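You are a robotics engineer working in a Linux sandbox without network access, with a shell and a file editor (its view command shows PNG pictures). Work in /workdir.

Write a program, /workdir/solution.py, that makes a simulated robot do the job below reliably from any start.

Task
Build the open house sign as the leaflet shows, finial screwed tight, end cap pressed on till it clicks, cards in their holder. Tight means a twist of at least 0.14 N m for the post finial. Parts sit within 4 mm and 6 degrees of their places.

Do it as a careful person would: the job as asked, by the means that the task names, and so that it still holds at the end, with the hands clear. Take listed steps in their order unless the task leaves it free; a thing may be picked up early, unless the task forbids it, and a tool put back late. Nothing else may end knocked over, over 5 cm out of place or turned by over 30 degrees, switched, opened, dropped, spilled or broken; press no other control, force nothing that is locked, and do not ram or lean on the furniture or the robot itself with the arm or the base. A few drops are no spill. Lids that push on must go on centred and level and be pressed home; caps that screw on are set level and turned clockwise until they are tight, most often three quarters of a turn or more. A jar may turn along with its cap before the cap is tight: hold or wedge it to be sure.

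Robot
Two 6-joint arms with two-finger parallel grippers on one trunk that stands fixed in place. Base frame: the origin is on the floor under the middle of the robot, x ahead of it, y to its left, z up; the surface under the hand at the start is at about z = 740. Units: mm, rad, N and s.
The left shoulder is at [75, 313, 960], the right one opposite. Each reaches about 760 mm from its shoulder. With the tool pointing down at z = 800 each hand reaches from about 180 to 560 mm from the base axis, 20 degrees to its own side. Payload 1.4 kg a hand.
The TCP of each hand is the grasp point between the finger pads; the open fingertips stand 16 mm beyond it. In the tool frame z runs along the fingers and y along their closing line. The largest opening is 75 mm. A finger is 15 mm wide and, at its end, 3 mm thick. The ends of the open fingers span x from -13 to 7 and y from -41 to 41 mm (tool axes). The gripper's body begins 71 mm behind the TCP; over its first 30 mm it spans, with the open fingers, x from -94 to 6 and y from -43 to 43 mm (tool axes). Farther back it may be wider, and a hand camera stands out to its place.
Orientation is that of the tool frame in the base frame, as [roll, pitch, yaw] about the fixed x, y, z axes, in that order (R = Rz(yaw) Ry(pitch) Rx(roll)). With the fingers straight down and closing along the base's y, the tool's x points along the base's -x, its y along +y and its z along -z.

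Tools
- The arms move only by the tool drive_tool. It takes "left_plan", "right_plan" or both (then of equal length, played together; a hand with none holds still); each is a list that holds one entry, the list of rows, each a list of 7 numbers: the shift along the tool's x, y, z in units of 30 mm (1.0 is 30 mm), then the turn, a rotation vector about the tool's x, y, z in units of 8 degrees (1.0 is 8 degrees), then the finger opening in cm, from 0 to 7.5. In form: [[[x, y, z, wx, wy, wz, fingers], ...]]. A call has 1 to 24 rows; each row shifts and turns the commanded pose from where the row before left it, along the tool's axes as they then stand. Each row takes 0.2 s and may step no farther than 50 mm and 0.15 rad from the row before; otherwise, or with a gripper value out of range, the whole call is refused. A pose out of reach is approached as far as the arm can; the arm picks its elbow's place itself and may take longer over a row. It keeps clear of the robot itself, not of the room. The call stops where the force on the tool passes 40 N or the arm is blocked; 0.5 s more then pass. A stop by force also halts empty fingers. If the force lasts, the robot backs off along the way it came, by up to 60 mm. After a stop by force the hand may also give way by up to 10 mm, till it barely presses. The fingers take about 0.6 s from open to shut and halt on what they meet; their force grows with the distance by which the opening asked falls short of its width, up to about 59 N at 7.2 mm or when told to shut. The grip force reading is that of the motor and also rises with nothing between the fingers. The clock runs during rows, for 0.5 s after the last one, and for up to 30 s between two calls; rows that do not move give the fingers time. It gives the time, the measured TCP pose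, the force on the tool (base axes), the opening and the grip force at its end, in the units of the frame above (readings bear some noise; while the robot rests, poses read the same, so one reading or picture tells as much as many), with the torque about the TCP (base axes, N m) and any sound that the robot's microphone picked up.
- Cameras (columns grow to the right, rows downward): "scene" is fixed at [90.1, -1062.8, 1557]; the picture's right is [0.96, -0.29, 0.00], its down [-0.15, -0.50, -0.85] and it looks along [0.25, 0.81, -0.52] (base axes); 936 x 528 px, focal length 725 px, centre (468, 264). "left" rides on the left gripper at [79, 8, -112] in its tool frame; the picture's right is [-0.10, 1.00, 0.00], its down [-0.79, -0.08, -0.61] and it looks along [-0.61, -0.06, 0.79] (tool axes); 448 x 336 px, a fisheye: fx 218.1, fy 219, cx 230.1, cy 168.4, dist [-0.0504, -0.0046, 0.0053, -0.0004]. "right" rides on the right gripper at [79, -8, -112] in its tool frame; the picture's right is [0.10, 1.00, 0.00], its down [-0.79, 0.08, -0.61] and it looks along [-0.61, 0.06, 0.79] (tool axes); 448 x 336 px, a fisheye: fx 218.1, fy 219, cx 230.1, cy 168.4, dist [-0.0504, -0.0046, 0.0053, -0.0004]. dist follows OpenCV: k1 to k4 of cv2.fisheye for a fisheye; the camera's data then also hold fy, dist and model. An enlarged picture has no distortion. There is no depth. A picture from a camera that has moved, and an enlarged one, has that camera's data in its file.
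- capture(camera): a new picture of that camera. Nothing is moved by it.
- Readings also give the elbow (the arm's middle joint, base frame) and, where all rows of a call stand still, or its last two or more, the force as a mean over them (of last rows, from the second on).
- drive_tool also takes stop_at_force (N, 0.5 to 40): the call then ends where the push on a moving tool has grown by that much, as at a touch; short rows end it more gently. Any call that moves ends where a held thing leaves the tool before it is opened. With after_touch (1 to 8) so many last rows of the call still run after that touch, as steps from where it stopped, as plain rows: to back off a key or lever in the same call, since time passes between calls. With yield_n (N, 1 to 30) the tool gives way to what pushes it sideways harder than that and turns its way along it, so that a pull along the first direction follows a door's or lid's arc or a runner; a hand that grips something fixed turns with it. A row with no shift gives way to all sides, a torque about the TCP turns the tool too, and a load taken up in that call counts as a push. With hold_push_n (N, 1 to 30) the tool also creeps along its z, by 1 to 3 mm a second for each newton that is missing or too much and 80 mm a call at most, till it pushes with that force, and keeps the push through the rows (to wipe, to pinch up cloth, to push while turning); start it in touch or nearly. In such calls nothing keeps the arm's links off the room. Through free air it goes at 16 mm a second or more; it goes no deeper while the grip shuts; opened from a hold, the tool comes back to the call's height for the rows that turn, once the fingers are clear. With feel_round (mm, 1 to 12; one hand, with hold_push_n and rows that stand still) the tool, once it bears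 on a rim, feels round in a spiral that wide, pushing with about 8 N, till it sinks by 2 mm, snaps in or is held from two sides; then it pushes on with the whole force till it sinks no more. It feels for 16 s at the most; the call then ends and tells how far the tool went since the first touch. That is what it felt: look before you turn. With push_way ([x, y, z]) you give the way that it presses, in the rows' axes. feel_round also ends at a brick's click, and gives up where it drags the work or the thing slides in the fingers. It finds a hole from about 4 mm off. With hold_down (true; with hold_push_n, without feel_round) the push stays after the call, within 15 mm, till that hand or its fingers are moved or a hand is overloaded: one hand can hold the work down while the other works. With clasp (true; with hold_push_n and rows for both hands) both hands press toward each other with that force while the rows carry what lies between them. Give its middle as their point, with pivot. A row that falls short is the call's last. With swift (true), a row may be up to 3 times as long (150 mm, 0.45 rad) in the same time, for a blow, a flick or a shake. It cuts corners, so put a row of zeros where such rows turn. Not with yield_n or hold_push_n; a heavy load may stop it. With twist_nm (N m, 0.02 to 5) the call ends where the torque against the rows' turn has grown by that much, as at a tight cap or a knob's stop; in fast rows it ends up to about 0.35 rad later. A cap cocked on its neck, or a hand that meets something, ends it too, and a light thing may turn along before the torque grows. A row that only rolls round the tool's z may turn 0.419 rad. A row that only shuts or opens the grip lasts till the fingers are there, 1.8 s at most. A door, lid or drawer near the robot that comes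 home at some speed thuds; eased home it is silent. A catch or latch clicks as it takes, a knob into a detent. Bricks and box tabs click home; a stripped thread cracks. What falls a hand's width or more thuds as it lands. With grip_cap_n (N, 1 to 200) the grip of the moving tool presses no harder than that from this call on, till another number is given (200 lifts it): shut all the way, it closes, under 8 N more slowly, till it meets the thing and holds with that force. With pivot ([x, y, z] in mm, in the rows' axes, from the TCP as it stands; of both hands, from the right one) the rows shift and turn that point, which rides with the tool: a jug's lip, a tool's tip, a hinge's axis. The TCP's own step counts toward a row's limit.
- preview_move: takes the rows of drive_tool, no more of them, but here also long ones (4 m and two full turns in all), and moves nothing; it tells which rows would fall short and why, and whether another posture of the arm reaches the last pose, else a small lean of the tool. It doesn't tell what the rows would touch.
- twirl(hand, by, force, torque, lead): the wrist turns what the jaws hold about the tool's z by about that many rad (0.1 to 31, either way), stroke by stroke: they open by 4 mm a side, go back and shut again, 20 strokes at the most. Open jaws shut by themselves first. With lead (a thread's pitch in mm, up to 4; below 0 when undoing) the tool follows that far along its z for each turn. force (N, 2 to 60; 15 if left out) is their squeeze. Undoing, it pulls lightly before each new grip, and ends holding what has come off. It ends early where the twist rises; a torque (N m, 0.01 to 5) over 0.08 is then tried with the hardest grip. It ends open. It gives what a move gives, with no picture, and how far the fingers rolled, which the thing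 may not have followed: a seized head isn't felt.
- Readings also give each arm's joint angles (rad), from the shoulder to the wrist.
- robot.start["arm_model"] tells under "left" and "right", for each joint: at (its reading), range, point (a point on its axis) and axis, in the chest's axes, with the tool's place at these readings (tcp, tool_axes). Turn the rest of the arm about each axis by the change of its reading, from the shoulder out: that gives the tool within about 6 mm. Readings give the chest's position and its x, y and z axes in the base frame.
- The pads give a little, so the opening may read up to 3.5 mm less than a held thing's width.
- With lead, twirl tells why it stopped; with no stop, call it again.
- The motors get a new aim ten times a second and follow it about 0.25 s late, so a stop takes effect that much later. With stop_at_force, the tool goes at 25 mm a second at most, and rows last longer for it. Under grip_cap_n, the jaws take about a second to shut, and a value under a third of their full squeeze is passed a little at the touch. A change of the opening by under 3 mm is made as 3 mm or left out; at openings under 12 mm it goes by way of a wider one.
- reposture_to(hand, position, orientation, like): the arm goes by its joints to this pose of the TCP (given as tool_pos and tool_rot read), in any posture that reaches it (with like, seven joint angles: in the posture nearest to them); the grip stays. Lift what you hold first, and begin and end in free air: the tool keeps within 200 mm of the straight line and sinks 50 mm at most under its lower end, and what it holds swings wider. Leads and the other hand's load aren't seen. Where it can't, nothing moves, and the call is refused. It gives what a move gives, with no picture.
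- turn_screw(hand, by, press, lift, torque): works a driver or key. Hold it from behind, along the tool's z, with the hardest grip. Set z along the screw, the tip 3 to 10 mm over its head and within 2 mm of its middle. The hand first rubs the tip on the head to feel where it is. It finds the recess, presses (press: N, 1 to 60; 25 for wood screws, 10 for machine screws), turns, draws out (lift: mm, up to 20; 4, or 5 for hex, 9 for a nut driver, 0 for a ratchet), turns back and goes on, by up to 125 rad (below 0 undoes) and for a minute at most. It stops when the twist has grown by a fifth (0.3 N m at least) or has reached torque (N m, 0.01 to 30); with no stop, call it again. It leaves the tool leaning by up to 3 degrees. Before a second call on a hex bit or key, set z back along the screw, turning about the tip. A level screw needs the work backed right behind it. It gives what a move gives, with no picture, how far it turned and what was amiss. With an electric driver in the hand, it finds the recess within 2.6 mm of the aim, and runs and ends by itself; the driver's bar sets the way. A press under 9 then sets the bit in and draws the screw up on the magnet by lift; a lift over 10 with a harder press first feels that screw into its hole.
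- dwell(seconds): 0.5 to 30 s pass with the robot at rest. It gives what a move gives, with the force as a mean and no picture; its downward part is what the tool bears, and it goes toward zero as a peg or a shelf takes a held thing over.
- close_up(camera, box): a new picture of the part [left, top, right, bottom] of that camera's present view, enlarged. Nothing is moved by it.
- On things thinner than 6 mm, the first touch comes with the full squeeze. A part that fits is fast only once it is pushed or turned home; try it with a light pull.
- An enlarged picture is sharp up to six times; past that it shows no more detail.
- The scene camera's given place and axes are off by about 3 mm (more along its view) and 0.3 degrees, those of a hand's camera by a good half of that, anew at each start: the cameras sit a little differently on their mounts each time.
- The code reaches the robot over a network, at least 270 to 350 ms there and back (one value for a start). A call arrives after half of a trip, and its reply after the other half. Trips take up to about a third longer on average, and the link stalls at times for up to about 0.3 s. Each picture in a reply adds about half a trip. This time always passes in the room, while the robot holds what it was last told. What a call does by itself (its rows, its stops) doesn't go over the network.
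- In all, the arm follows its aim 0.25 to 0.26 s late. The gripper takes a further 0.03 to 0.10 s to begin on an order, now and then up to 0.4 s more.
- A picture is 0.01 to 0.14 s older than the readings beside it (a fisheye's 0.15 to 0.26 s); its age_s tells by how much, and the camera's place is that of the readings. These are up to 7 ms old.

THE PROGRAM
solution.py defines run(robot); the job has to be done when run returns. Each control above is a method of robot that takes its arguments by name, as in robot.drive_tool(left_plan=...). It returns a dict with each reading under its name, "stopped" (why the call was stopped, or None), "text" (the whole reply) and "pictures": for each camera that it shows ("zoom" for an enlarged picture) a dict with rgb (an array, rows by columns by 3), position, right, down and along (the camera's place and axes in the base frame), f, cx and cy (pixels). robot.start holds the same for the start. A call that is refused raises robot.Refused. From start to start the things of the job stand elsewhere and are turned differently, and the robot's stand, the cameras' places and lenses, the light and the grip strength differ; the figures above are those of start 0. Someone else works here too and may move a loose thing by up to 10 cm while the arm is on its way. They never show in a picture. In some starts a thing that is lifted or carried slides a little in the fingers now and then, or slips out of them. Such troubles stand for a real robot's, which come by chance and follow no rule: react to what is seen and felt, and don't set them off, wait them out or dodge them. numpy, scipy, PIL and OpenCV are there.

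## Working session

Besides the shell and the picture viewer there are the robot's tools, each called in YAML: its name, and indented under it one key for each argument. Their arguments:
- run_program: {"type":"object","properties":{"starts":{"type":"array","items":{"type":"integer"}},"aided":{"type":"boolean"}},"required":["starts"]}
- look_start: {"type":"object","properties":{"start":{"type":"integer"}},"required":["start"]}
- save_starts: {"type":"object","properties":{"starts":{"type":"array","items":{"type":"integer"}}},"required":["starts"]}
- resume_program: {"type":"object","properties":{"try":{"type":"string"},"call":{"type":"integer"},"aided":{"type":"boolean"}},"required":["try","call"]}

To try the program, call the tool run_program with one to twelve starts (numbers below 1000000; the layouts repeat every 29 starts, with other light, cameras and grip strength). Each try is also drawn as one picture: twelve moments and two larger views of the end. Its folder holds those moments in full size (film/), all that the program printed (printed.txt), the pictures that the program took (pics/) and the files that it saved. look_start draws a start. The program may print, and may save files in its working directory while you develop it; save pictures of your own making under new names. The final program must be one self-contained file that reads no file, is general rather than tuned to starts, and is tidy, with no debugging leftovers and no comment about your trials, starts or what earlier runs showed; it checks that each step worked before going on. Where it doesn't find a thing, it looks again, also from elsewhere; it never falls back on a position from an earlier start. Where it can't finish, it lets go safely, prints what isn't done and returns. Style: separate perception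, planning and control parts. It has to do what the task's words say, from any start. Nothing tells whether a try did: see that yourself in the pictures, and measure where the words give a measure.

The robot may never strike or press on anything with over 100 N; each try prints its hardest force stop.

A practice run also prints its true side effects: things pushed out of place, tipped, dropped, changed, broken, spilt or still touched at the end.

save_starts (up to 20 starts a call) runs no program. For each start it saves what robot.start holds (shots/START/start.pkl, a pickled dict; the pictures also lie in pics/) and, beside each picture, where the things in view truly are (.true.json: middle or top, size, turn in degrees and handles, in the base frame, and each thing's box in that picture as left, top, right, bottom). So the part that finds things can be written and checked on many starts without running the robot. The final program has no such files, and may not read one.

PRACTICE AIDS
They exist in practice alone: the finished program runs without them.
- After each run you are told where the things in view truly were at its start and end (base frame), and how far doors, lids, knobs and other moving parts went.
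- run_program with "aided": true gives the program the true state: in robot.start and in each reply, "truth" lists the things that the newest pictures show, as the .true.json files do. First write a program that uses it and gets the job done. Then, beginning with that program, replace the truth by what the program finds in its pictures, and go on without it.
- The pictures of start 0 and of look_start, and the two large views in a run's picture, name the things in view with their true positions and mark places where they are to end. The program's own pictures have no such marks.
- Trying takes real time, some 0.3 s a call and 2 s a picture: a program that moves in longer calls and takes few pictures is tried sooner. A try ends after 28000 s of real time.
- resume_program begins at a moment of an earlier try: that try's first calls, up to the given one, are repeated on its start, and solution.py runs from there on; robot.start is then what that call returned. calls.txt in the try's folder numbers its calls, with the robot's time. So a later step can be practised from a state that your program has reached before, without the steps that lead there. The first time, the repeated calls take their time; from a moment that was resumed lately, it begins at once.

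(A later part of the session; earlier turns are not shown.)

View /workdir/v/s1.png

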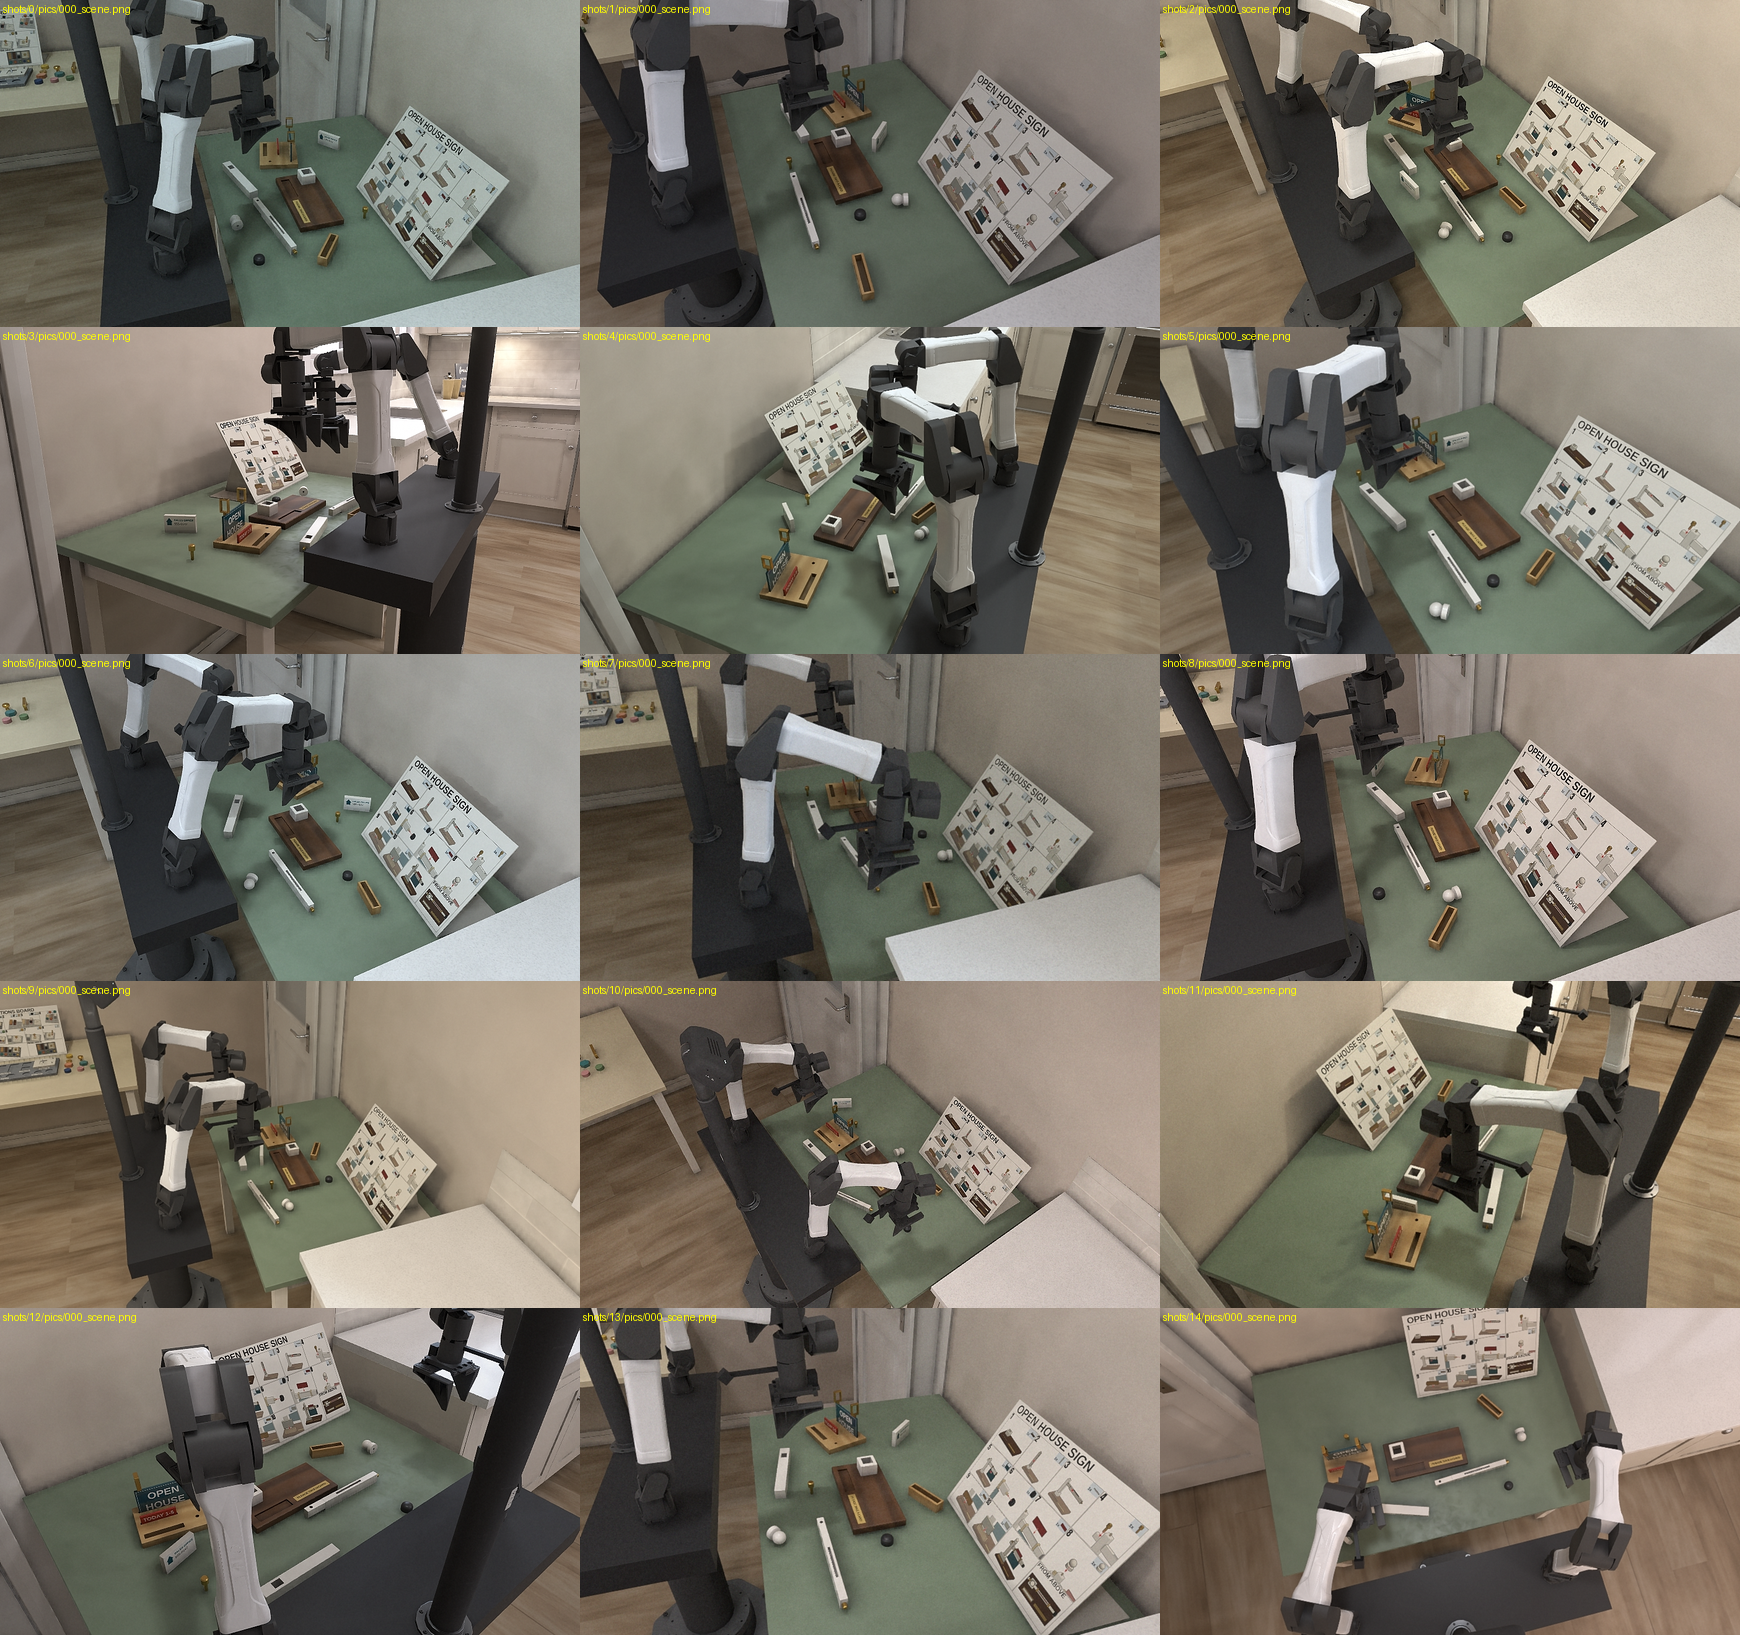

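```bash
cd /workdir; cat > solution.py <<'EOF'
def run(robot):
    for y in range(130,470,80):
        for x in range(570,930,120):
            robot.close_up(camera='scene',box=[x,y,min(x+156,936),y+88])
EOF
```

```text
(no output)
```

run_program:
  starts: [5]
  aided: true

```text
start 5: the program crashed; ended at 6 s after 13 calls; force stops 0; side effects: none; picture: runs/003_start5/film.png
truly, at the start (base frame, mm): sign post middle [327.0, 95.0, 754.0], turned -82.0 degrees; sign arm middle [386.0, -201.0, 754.0], turned -93.0 degrees; brass locking peg middle [321.0, 241.0, 760.0], turned -56.0 degrees; hanging sign panel middle [547.0, 242.0, 806.0], turned -87.0 degrees; rider strip middle [503.0, 265.0, 764.0], turned -87.0 degrees; card holder middle [567.0, -302.0, 754.0], turned 23.0 degrees; sales card pack middle [661.0, 243.0, 765.0], turned 174.0 degrees; arm end cap middle [450.0, -274.0, 749.0], turned -93.0 degrees; post finial middle [301.0, -283.0, 755.0], turned -136.0 degrees; sign parts rack middle [505.0, 239.0, 749.0], turned -87.0 degrees; sign base middle [520.0, -75.0, 768.0], turned -90.0 degrees
truly, at the end (base frame, mm): sign post middle [327.0, 95.0, 754.0], turned -82.0 degrees; sign arm middle [386.0, -201.0, 754.0], turned -93.0 degrees; brass locking peg middle [321.0, 241.0, 760.0], turned -56.0 degrees; hanging sign panel middle [547.0, 242.0, 806.0], turned -87.0 degrees; rider strip middle [503.0, 265.0, 764.0], turned -87.0 degrees; card holder middle [567.0, -302.0, 754.0], turned 23.0 degrees; sales card pack middle [661.0, 243.0, 765.0], turned 174.0 degrees; arm end cap middle [450.0, -274.0, 749.0], turned -93.0 degrees; post finial middle [301.0, -283.0, 755.0], turned -136.0 degrees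; sign parts rack middle [505.0, 239.0, 749.0], turned -87.0 degrees; sign base middle [520.0, -75.0, 768.0], turned -90.0 degrees
Traceback (most recent call last):
  File "solution.py", line 4, in run
    robot.close_up(camera='scene',box=[x,y,min(x+156,936),y+88])
    ~~~~~~~~~~~~~~^^^^^^^^^^^^^^^^^^^^^^^^^^^^^^^^^^^^^^^^^^^^^^
Refused: 538 is not a number from 0 to 528
```

```bash
cd /workdir; python3 - <<'EOF'
import json,cv2,numpy as np,glob
d='runs/003_start5/pics/'
s=json.load(open(d+'000_scene.json'))
big=np.zeros((528*6,936*6,3),np.uint8)
im=cv2.imread(d+'000_scene.png'); big=cv2.resize(im,None,fx=6,fy=6)
for f in sorted(glob.glob(d+'*zoom.json')):
    z=json.load(open(f)); im=cv2.imread(f[:-4]+'png')
    k=s['f']*6/z['f']
    M=np.array([[k,0,6*s['cx']-k*z['cx']],[0,k,6*s['cy']-k*z['cy']]])
    cv2.warpAffine(im,M,(936*6,528*6),big,borderMode=cv2.BORDER_TRANSPARENT)
cv2.imwrite('v/big5.png',big)
cv2.imwrite('v/a.png',cv2.resize(big[700:3000,3300:],None,fx=.4,fy=.4,interpolation=cv2.INTER_AREA))
EOF
```

```text
(no output)
```

View /workdir/v/a.png

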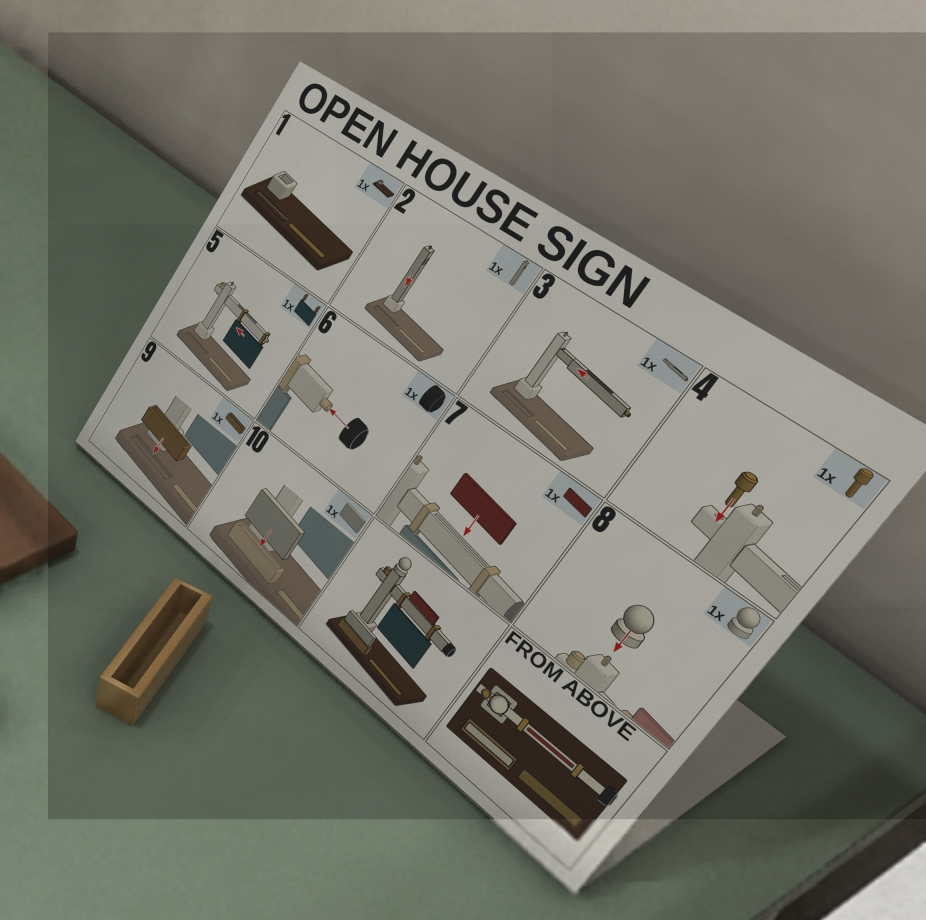

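```bash
cd /workdir; python3 - <<'EOF'
import cv2,numpy as np
big=cv2.imread('v/big5.png')
src=np.array([[285,110],[890,481],[570,868],[89,441]],np.float32)/.4+[3300,700]
dst=np.array([[0,0],[2400,0],[2400,1650],[0,1650]],np.float32)
H=cv2.getPerspectiveTransform(src.astype(np.float32),dst)
o=cv2.warpPerspective(big,H,(2400,1650),flags=cv2.INTER_CUBIC)
o=np.clip(o*1.7,0,255).astype(np.uint8)
cv2.imwrite('v/leaf.png',o)
cv2.imwrite('v/leafL.png',o[:,:1200]);cv2.imwrite('v/leafR.png',o[:,1200:])
EOF
```

```text
(no output)
```

View /workdir/v/leafL.png

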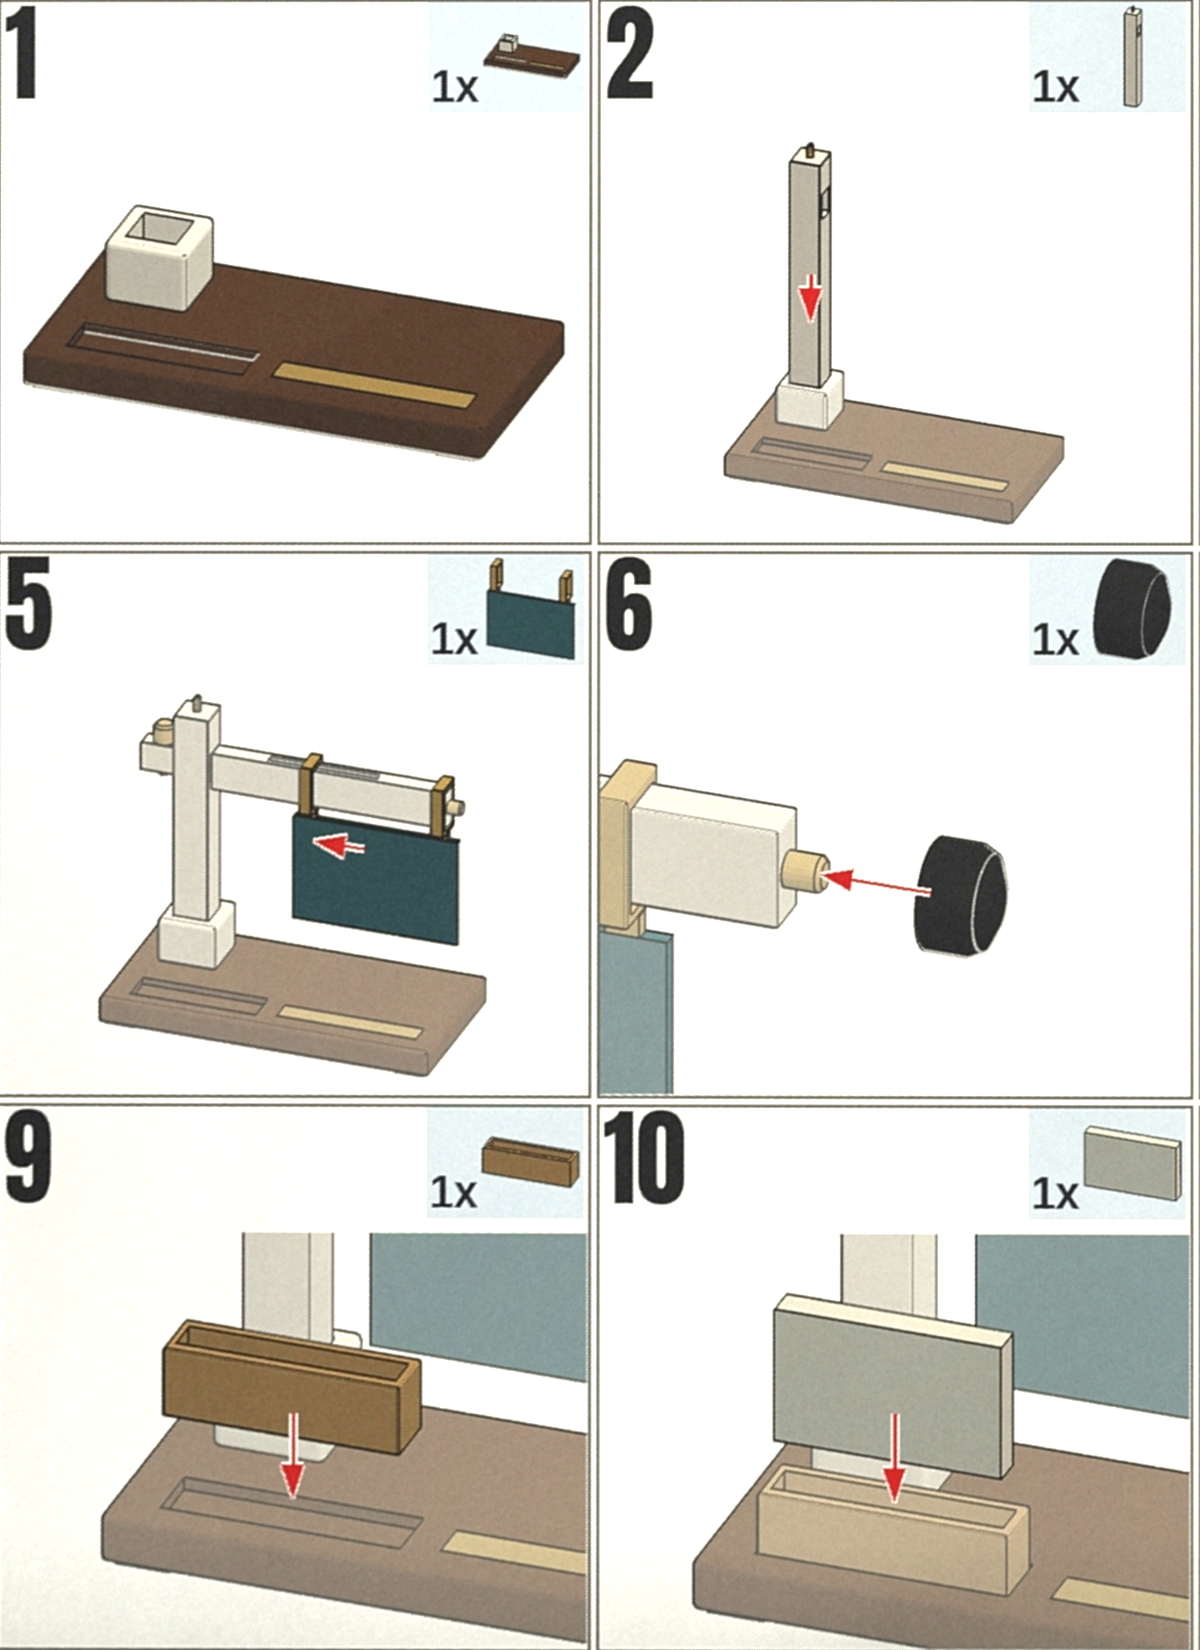

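View /workdir/v/leafR.png

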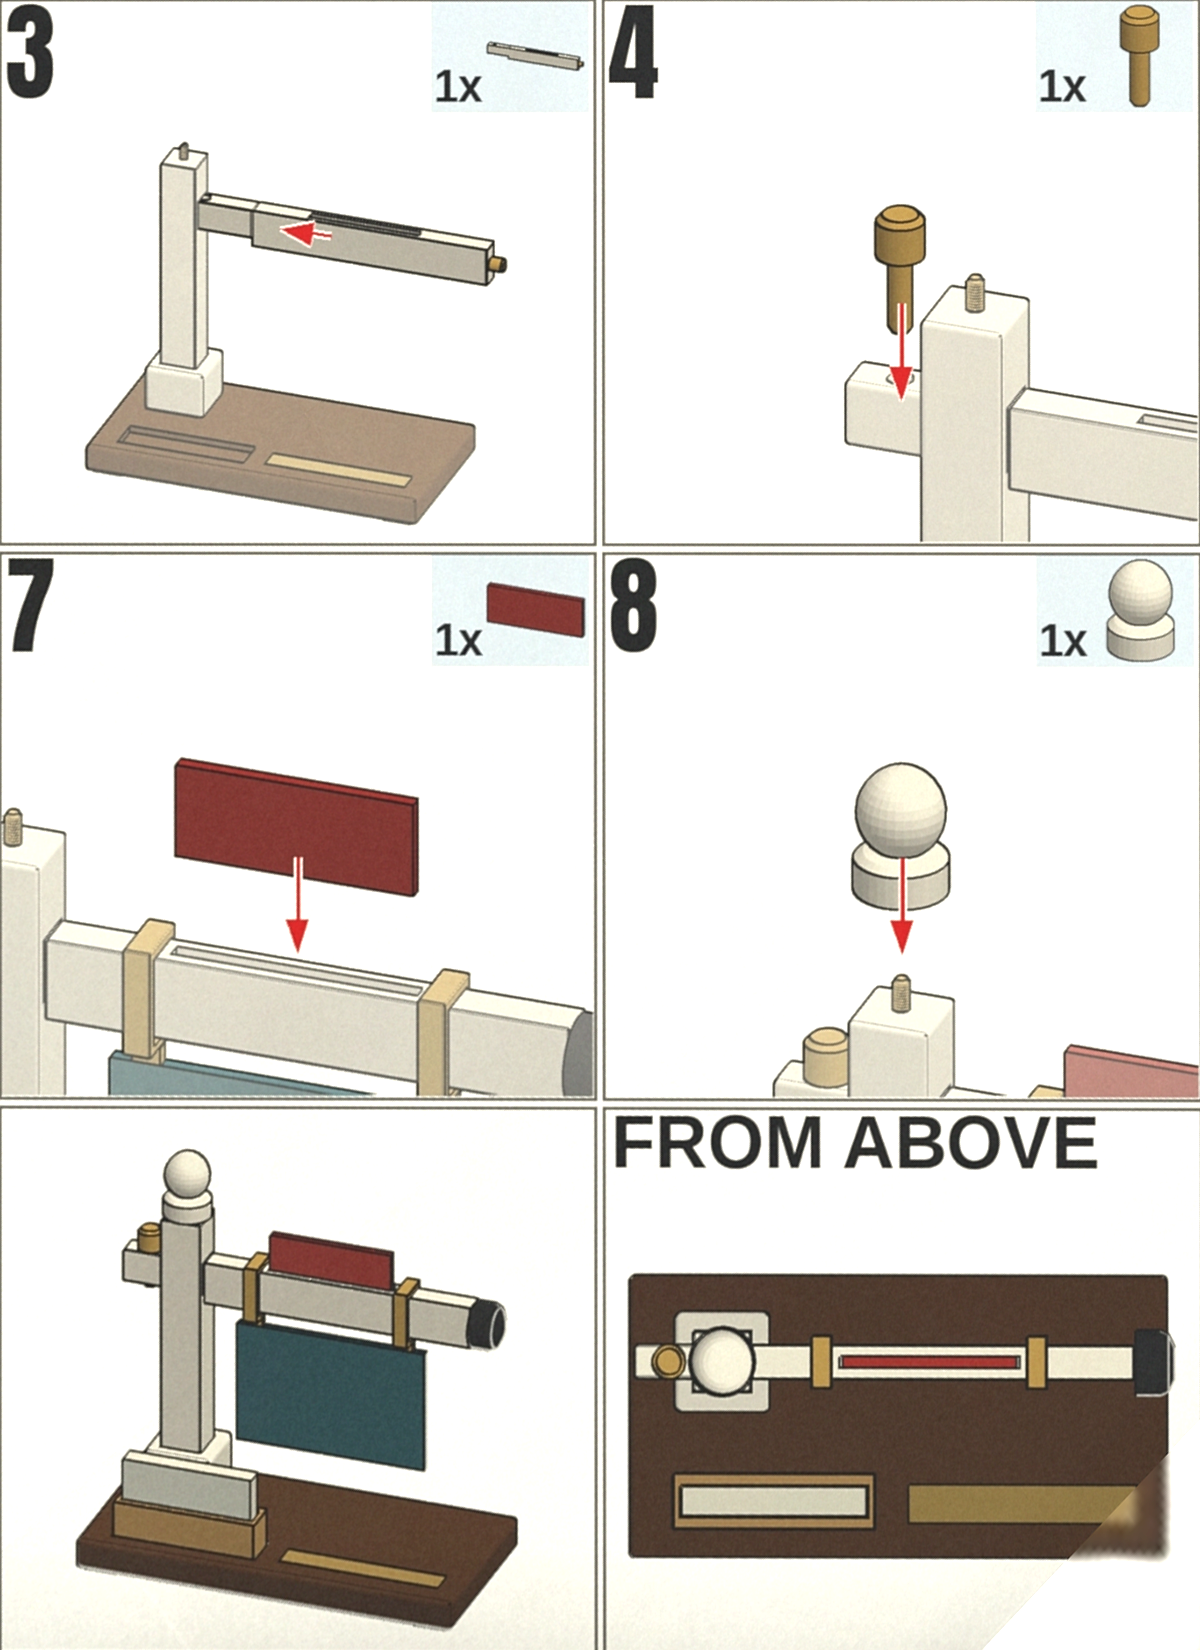

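```bash
cd /workdir; cat > solution.py <<'EOF'
import time, numpy as np
def run(robot):
    def d(rows,**k):
        t=time.time()
        r=robot.drive_tool(right_plan=[rows],**k)
        print('%.2f'%(time.time()-t), rows[0], len(rows), r['time_s'], r['right_tool_pos'], r['right_tool_rot'], r['right_contact_force'], r['right_joint angles'], r['stopped'], list(r['pictures']))
        return r
    r=d([[0,0,0,0,0,0,7.5]])
    print(r['text']); print(r.keys())
    r=d([[-1,0,0,0,0,0,7.5]]*3)
    print(r['text'])
    d([[0,0,0,0,0,0,7.5]])
    d([[0,0,0,0,0,0,7.5]])
    for i in range(10): d([[-1/30,0,0,0,0,0,7.5]])
    for i in range(10): d([[1/30,0,0,0,0,0,7.5]])
    for i in range(10): d([[0,0,-1/30,0,0,0,7.5]])
    for i in range(14): d([[0,0,1/30,0,0,0,7.5]])
    t=time.time(); r=robot.capture(camera='right'); print(time.time()-t, r['text'], r.keys())
    t=time.time(); r=robot.close_up(camera='right',box=[112,84,336,252]); print(time.time()-t, r['text'], {k:v for k,v in r['pictures']['zoom'].items() if k!='rgb'},r['pictures']['zoom']['rgb'].shape)
    t=time.time(); r=robot.close_up(camera='right',box=[0,0,448,336]); print(time.time()-t, r['text'], {k:v for k,v in r['pictures']['zoom'].items() if k!='rgb'},r['pictures']['zoom']['rgb'].shape)
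    t=time.time(); r=robot.close_up(camera='right',box=[300,50,400,125]); print(time.time()-t, r['text'], {k:v for k,v in r['pictures']['zoom'].items() if k!='rgb'},r['pictures']['zoom']['rgb'].shape)
    t=time.time(); r=robot.capture(camera='scene'); print(time.time()-t, r['text'])
    t=time.time(); r=robot.close_up(camera='scene',box=[380,130,560,250]); print(time.time()-t, r['text'])
    r=robot.preview_move(right_plan=[[[-10,0,0,0,0,0,7.5]]]); print(r)
    r=robot.dwell(seconds=0.5); print(r['text'])
EOF
```

```text
(no output)
```

run_program:
  starts: [0]
  aided: true

```text
start 0: the program ran to its end; ended at 55 s after 56 calls; force stops 0; side effects: none; picture: runs/004_start0/film.png
truly, at the start (base frame, mm): sign post middle [294.0, 145.0, 754.0], turned -76.0 degrees; sign arm middle [341.0, -114.0, 754.0], turned -79.0 degrees; brass locking peg middle [603.0, -143.0, 760.0], turned 43.0 degrees; hanging sign panel middle [500.0, 253.0, 806.0], turned -104.0 degrees; rider strip middle [466.0, 288.0, 764.0], turned -104.0 degrees; card holder middle [449.0, -250.0, 754.0], turned 50.0 degrees; sales card pack middle [659.0, 284.0, 765.0], turned 125.0 degrees; arm end cap middle [270.0, -227.0, 749.0], turned -50.0 degrees; post finial middle [242.0, -68.0, 755.0], turned -176.0 degrees; sign base middle [470.0, -25.0, 768.0], turned -90.0 degrees; sign parts rack middle [460.0, 263.0, 749.0], turned -104.0 degrees
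truly, at the end (base frame, mm): sign post middle [294.0, 145.0, 754.0], turned -76.0 degrees; sign arm middle [341.0, -114.0, 754.0], turned -79.0 degrees; brass locking peg middle [603.0, -143.0, 760.0], turned 43.0 degrees; hanging sign panel middle [500.0, 253.0, 806.0], turned -104.0 degrees; rider strip middle [466.0, 288.0, 764.0], turned -104.0 degrees; card holder middle [449.0, -250.0, 754.0], turned 50.0 degrees; sales card pack middle [659.0, 284.0, 765.0], turned 125.0 degrees; arm end cap middle [270.0, -227.0, 749.0], turned -50.0 degrees; post finial middle [242.0, -68.0, 755.0], turned -176.0 degrees; sign base middle [470.0, -25.0, 768.0], turned -90.0 degrees; sign parts rack middle [460.0, 263.0, 749.0], turned -104.0 degrees
its end (1 is at the shoulder); short by 276.0 mm and 0.0 rad; no clear posture reaches the last pose from here)', 'truth': [{'name': 'sign post', 'centre': [294.0, 145.0, 754.0], 'size': [28.0, 28.0, 211.0], 'yaw': -76.0, 'tilt': 90, 'foot_top_z': [740.0, 768.0]}, {'name': 'sign arm', 'centre': [341.0, -114.0, 754.0], 'size': [28.0, 16.0, 252.0], 'yaw': -79.0, 'tilt': 90, 'foot_top_z': [740.0, 768.0]}, {'name': 'brass locking peg', 'centre': [603.0, -143.0, 760.0], 'size': [16.0, 16.0, 40.0], 'yaw': 43.0, 'tilt': 0, 'foot_top_z': [740.0, 780.0]}, {'name': 'hanging sign panel', 'centre': [500.0, 253.0, 806.0], 'size': [130.0, 25.0, 123.0], 'yaw': -104.0, 'tilt': 0, 'foot_top_z': [744.0, 867.0]}, {'name': 'rider strip', 'centre': [466.0, 288.0, 764.0], 'size': [84.0, 5.0, 32.0], 'yaw': -104.0, 'tilt': 0, 'foot_top_z': [748.0, 780.0]}, {'name': 'card holder', 'centre': [449.0, -250.0, 754.0], 'size': [98.0, 26.0, 28.0], 'yaw': 50.0, 'tilt': 0, 'foot_top_z': [740.0, 768.0]}, {'name': 'sales card pack', 'centre': [659.0, 284.0, 765.0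], 'size': [89.0, 13.0, 51.0], 'yaw': 125.0, 'tilt': 0, 'foot_top_z': [740.0, 791.0]}, {'name': 'arm end cap', 'centre': [270.0, -227.0, 749.0], 'size': [30.0, 30.0, 19.0], 'yaw': -50.0, 'tilt': 0, 'foot_top_z': [740.0, 759.0]}, {'name': 'post finial', 'centre': [242.0, -68.0, 755.0], 'size': [32.0, 32.0, 42.0], 'yaw': -176.0, 'tilt': 90, 'foot_top_z': [734.0, 776.0]}, {'name': 'sign base', 'centre': [470.0, -25.0, 768.0], 'size': [260.0, 130.0, 56.0], 'yaw': -90.0, 'tilt': 0, 'foot_top_z': [740.0, 796.0]}, {'name': 'sign parts rack', 'centre': [460.0, 263.0, 749.0], 'size': [160.0, 130.0, 18.0], 'yaw': -104.0, 'tilt': 0, 'foot_top_z': [740.0, 758.0]}], 'pictures': {}}
time_s: 54.7
left_tool_pos: [229.3, 493.5, 962.5]
left_tool_rot: [3.14, -0.012, -3.133]
left_contact_force: [-0.6, -0.4, -0.2]
left_mean force: [-0.42, -0.15, -0.31]
left_torque: [0.0, 0.0, -0.01]
left_finger_gap: 75.0
left_grip_force: 0.1
left_joint angles: [-0.731, 0.072, 0.0, 1.824, 1.255, 1.58, -0.723]
left_elbow: [89.0, 325.9, 1223.0]
right_tool_pos: [338.4, -49.4, 986.1]
right_tool_rot: [3.141, 0.01, -3.131]
right_contact_force: [4.7, 4.5, 1.4]
right_mean force: [4.74, 3.33, 1.56]
right_torque: [-0.05, -0.01, 0.03]
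right_finger_gap: 75.0
right_grip_force: 0.1
right_joint angles: [0.665, 0.552, 0.0, 1.093, 1.491, 1.578, 0.654]
right_elbow: [185.0, -201.9, 1184.8]
chest position: [-0.0, -0.1, 960.1]
chest axes: [[1.0, 0.0, 0.0], [0.0, 1.0, 0.0], [0.0, 0.0, 1.0]]
```

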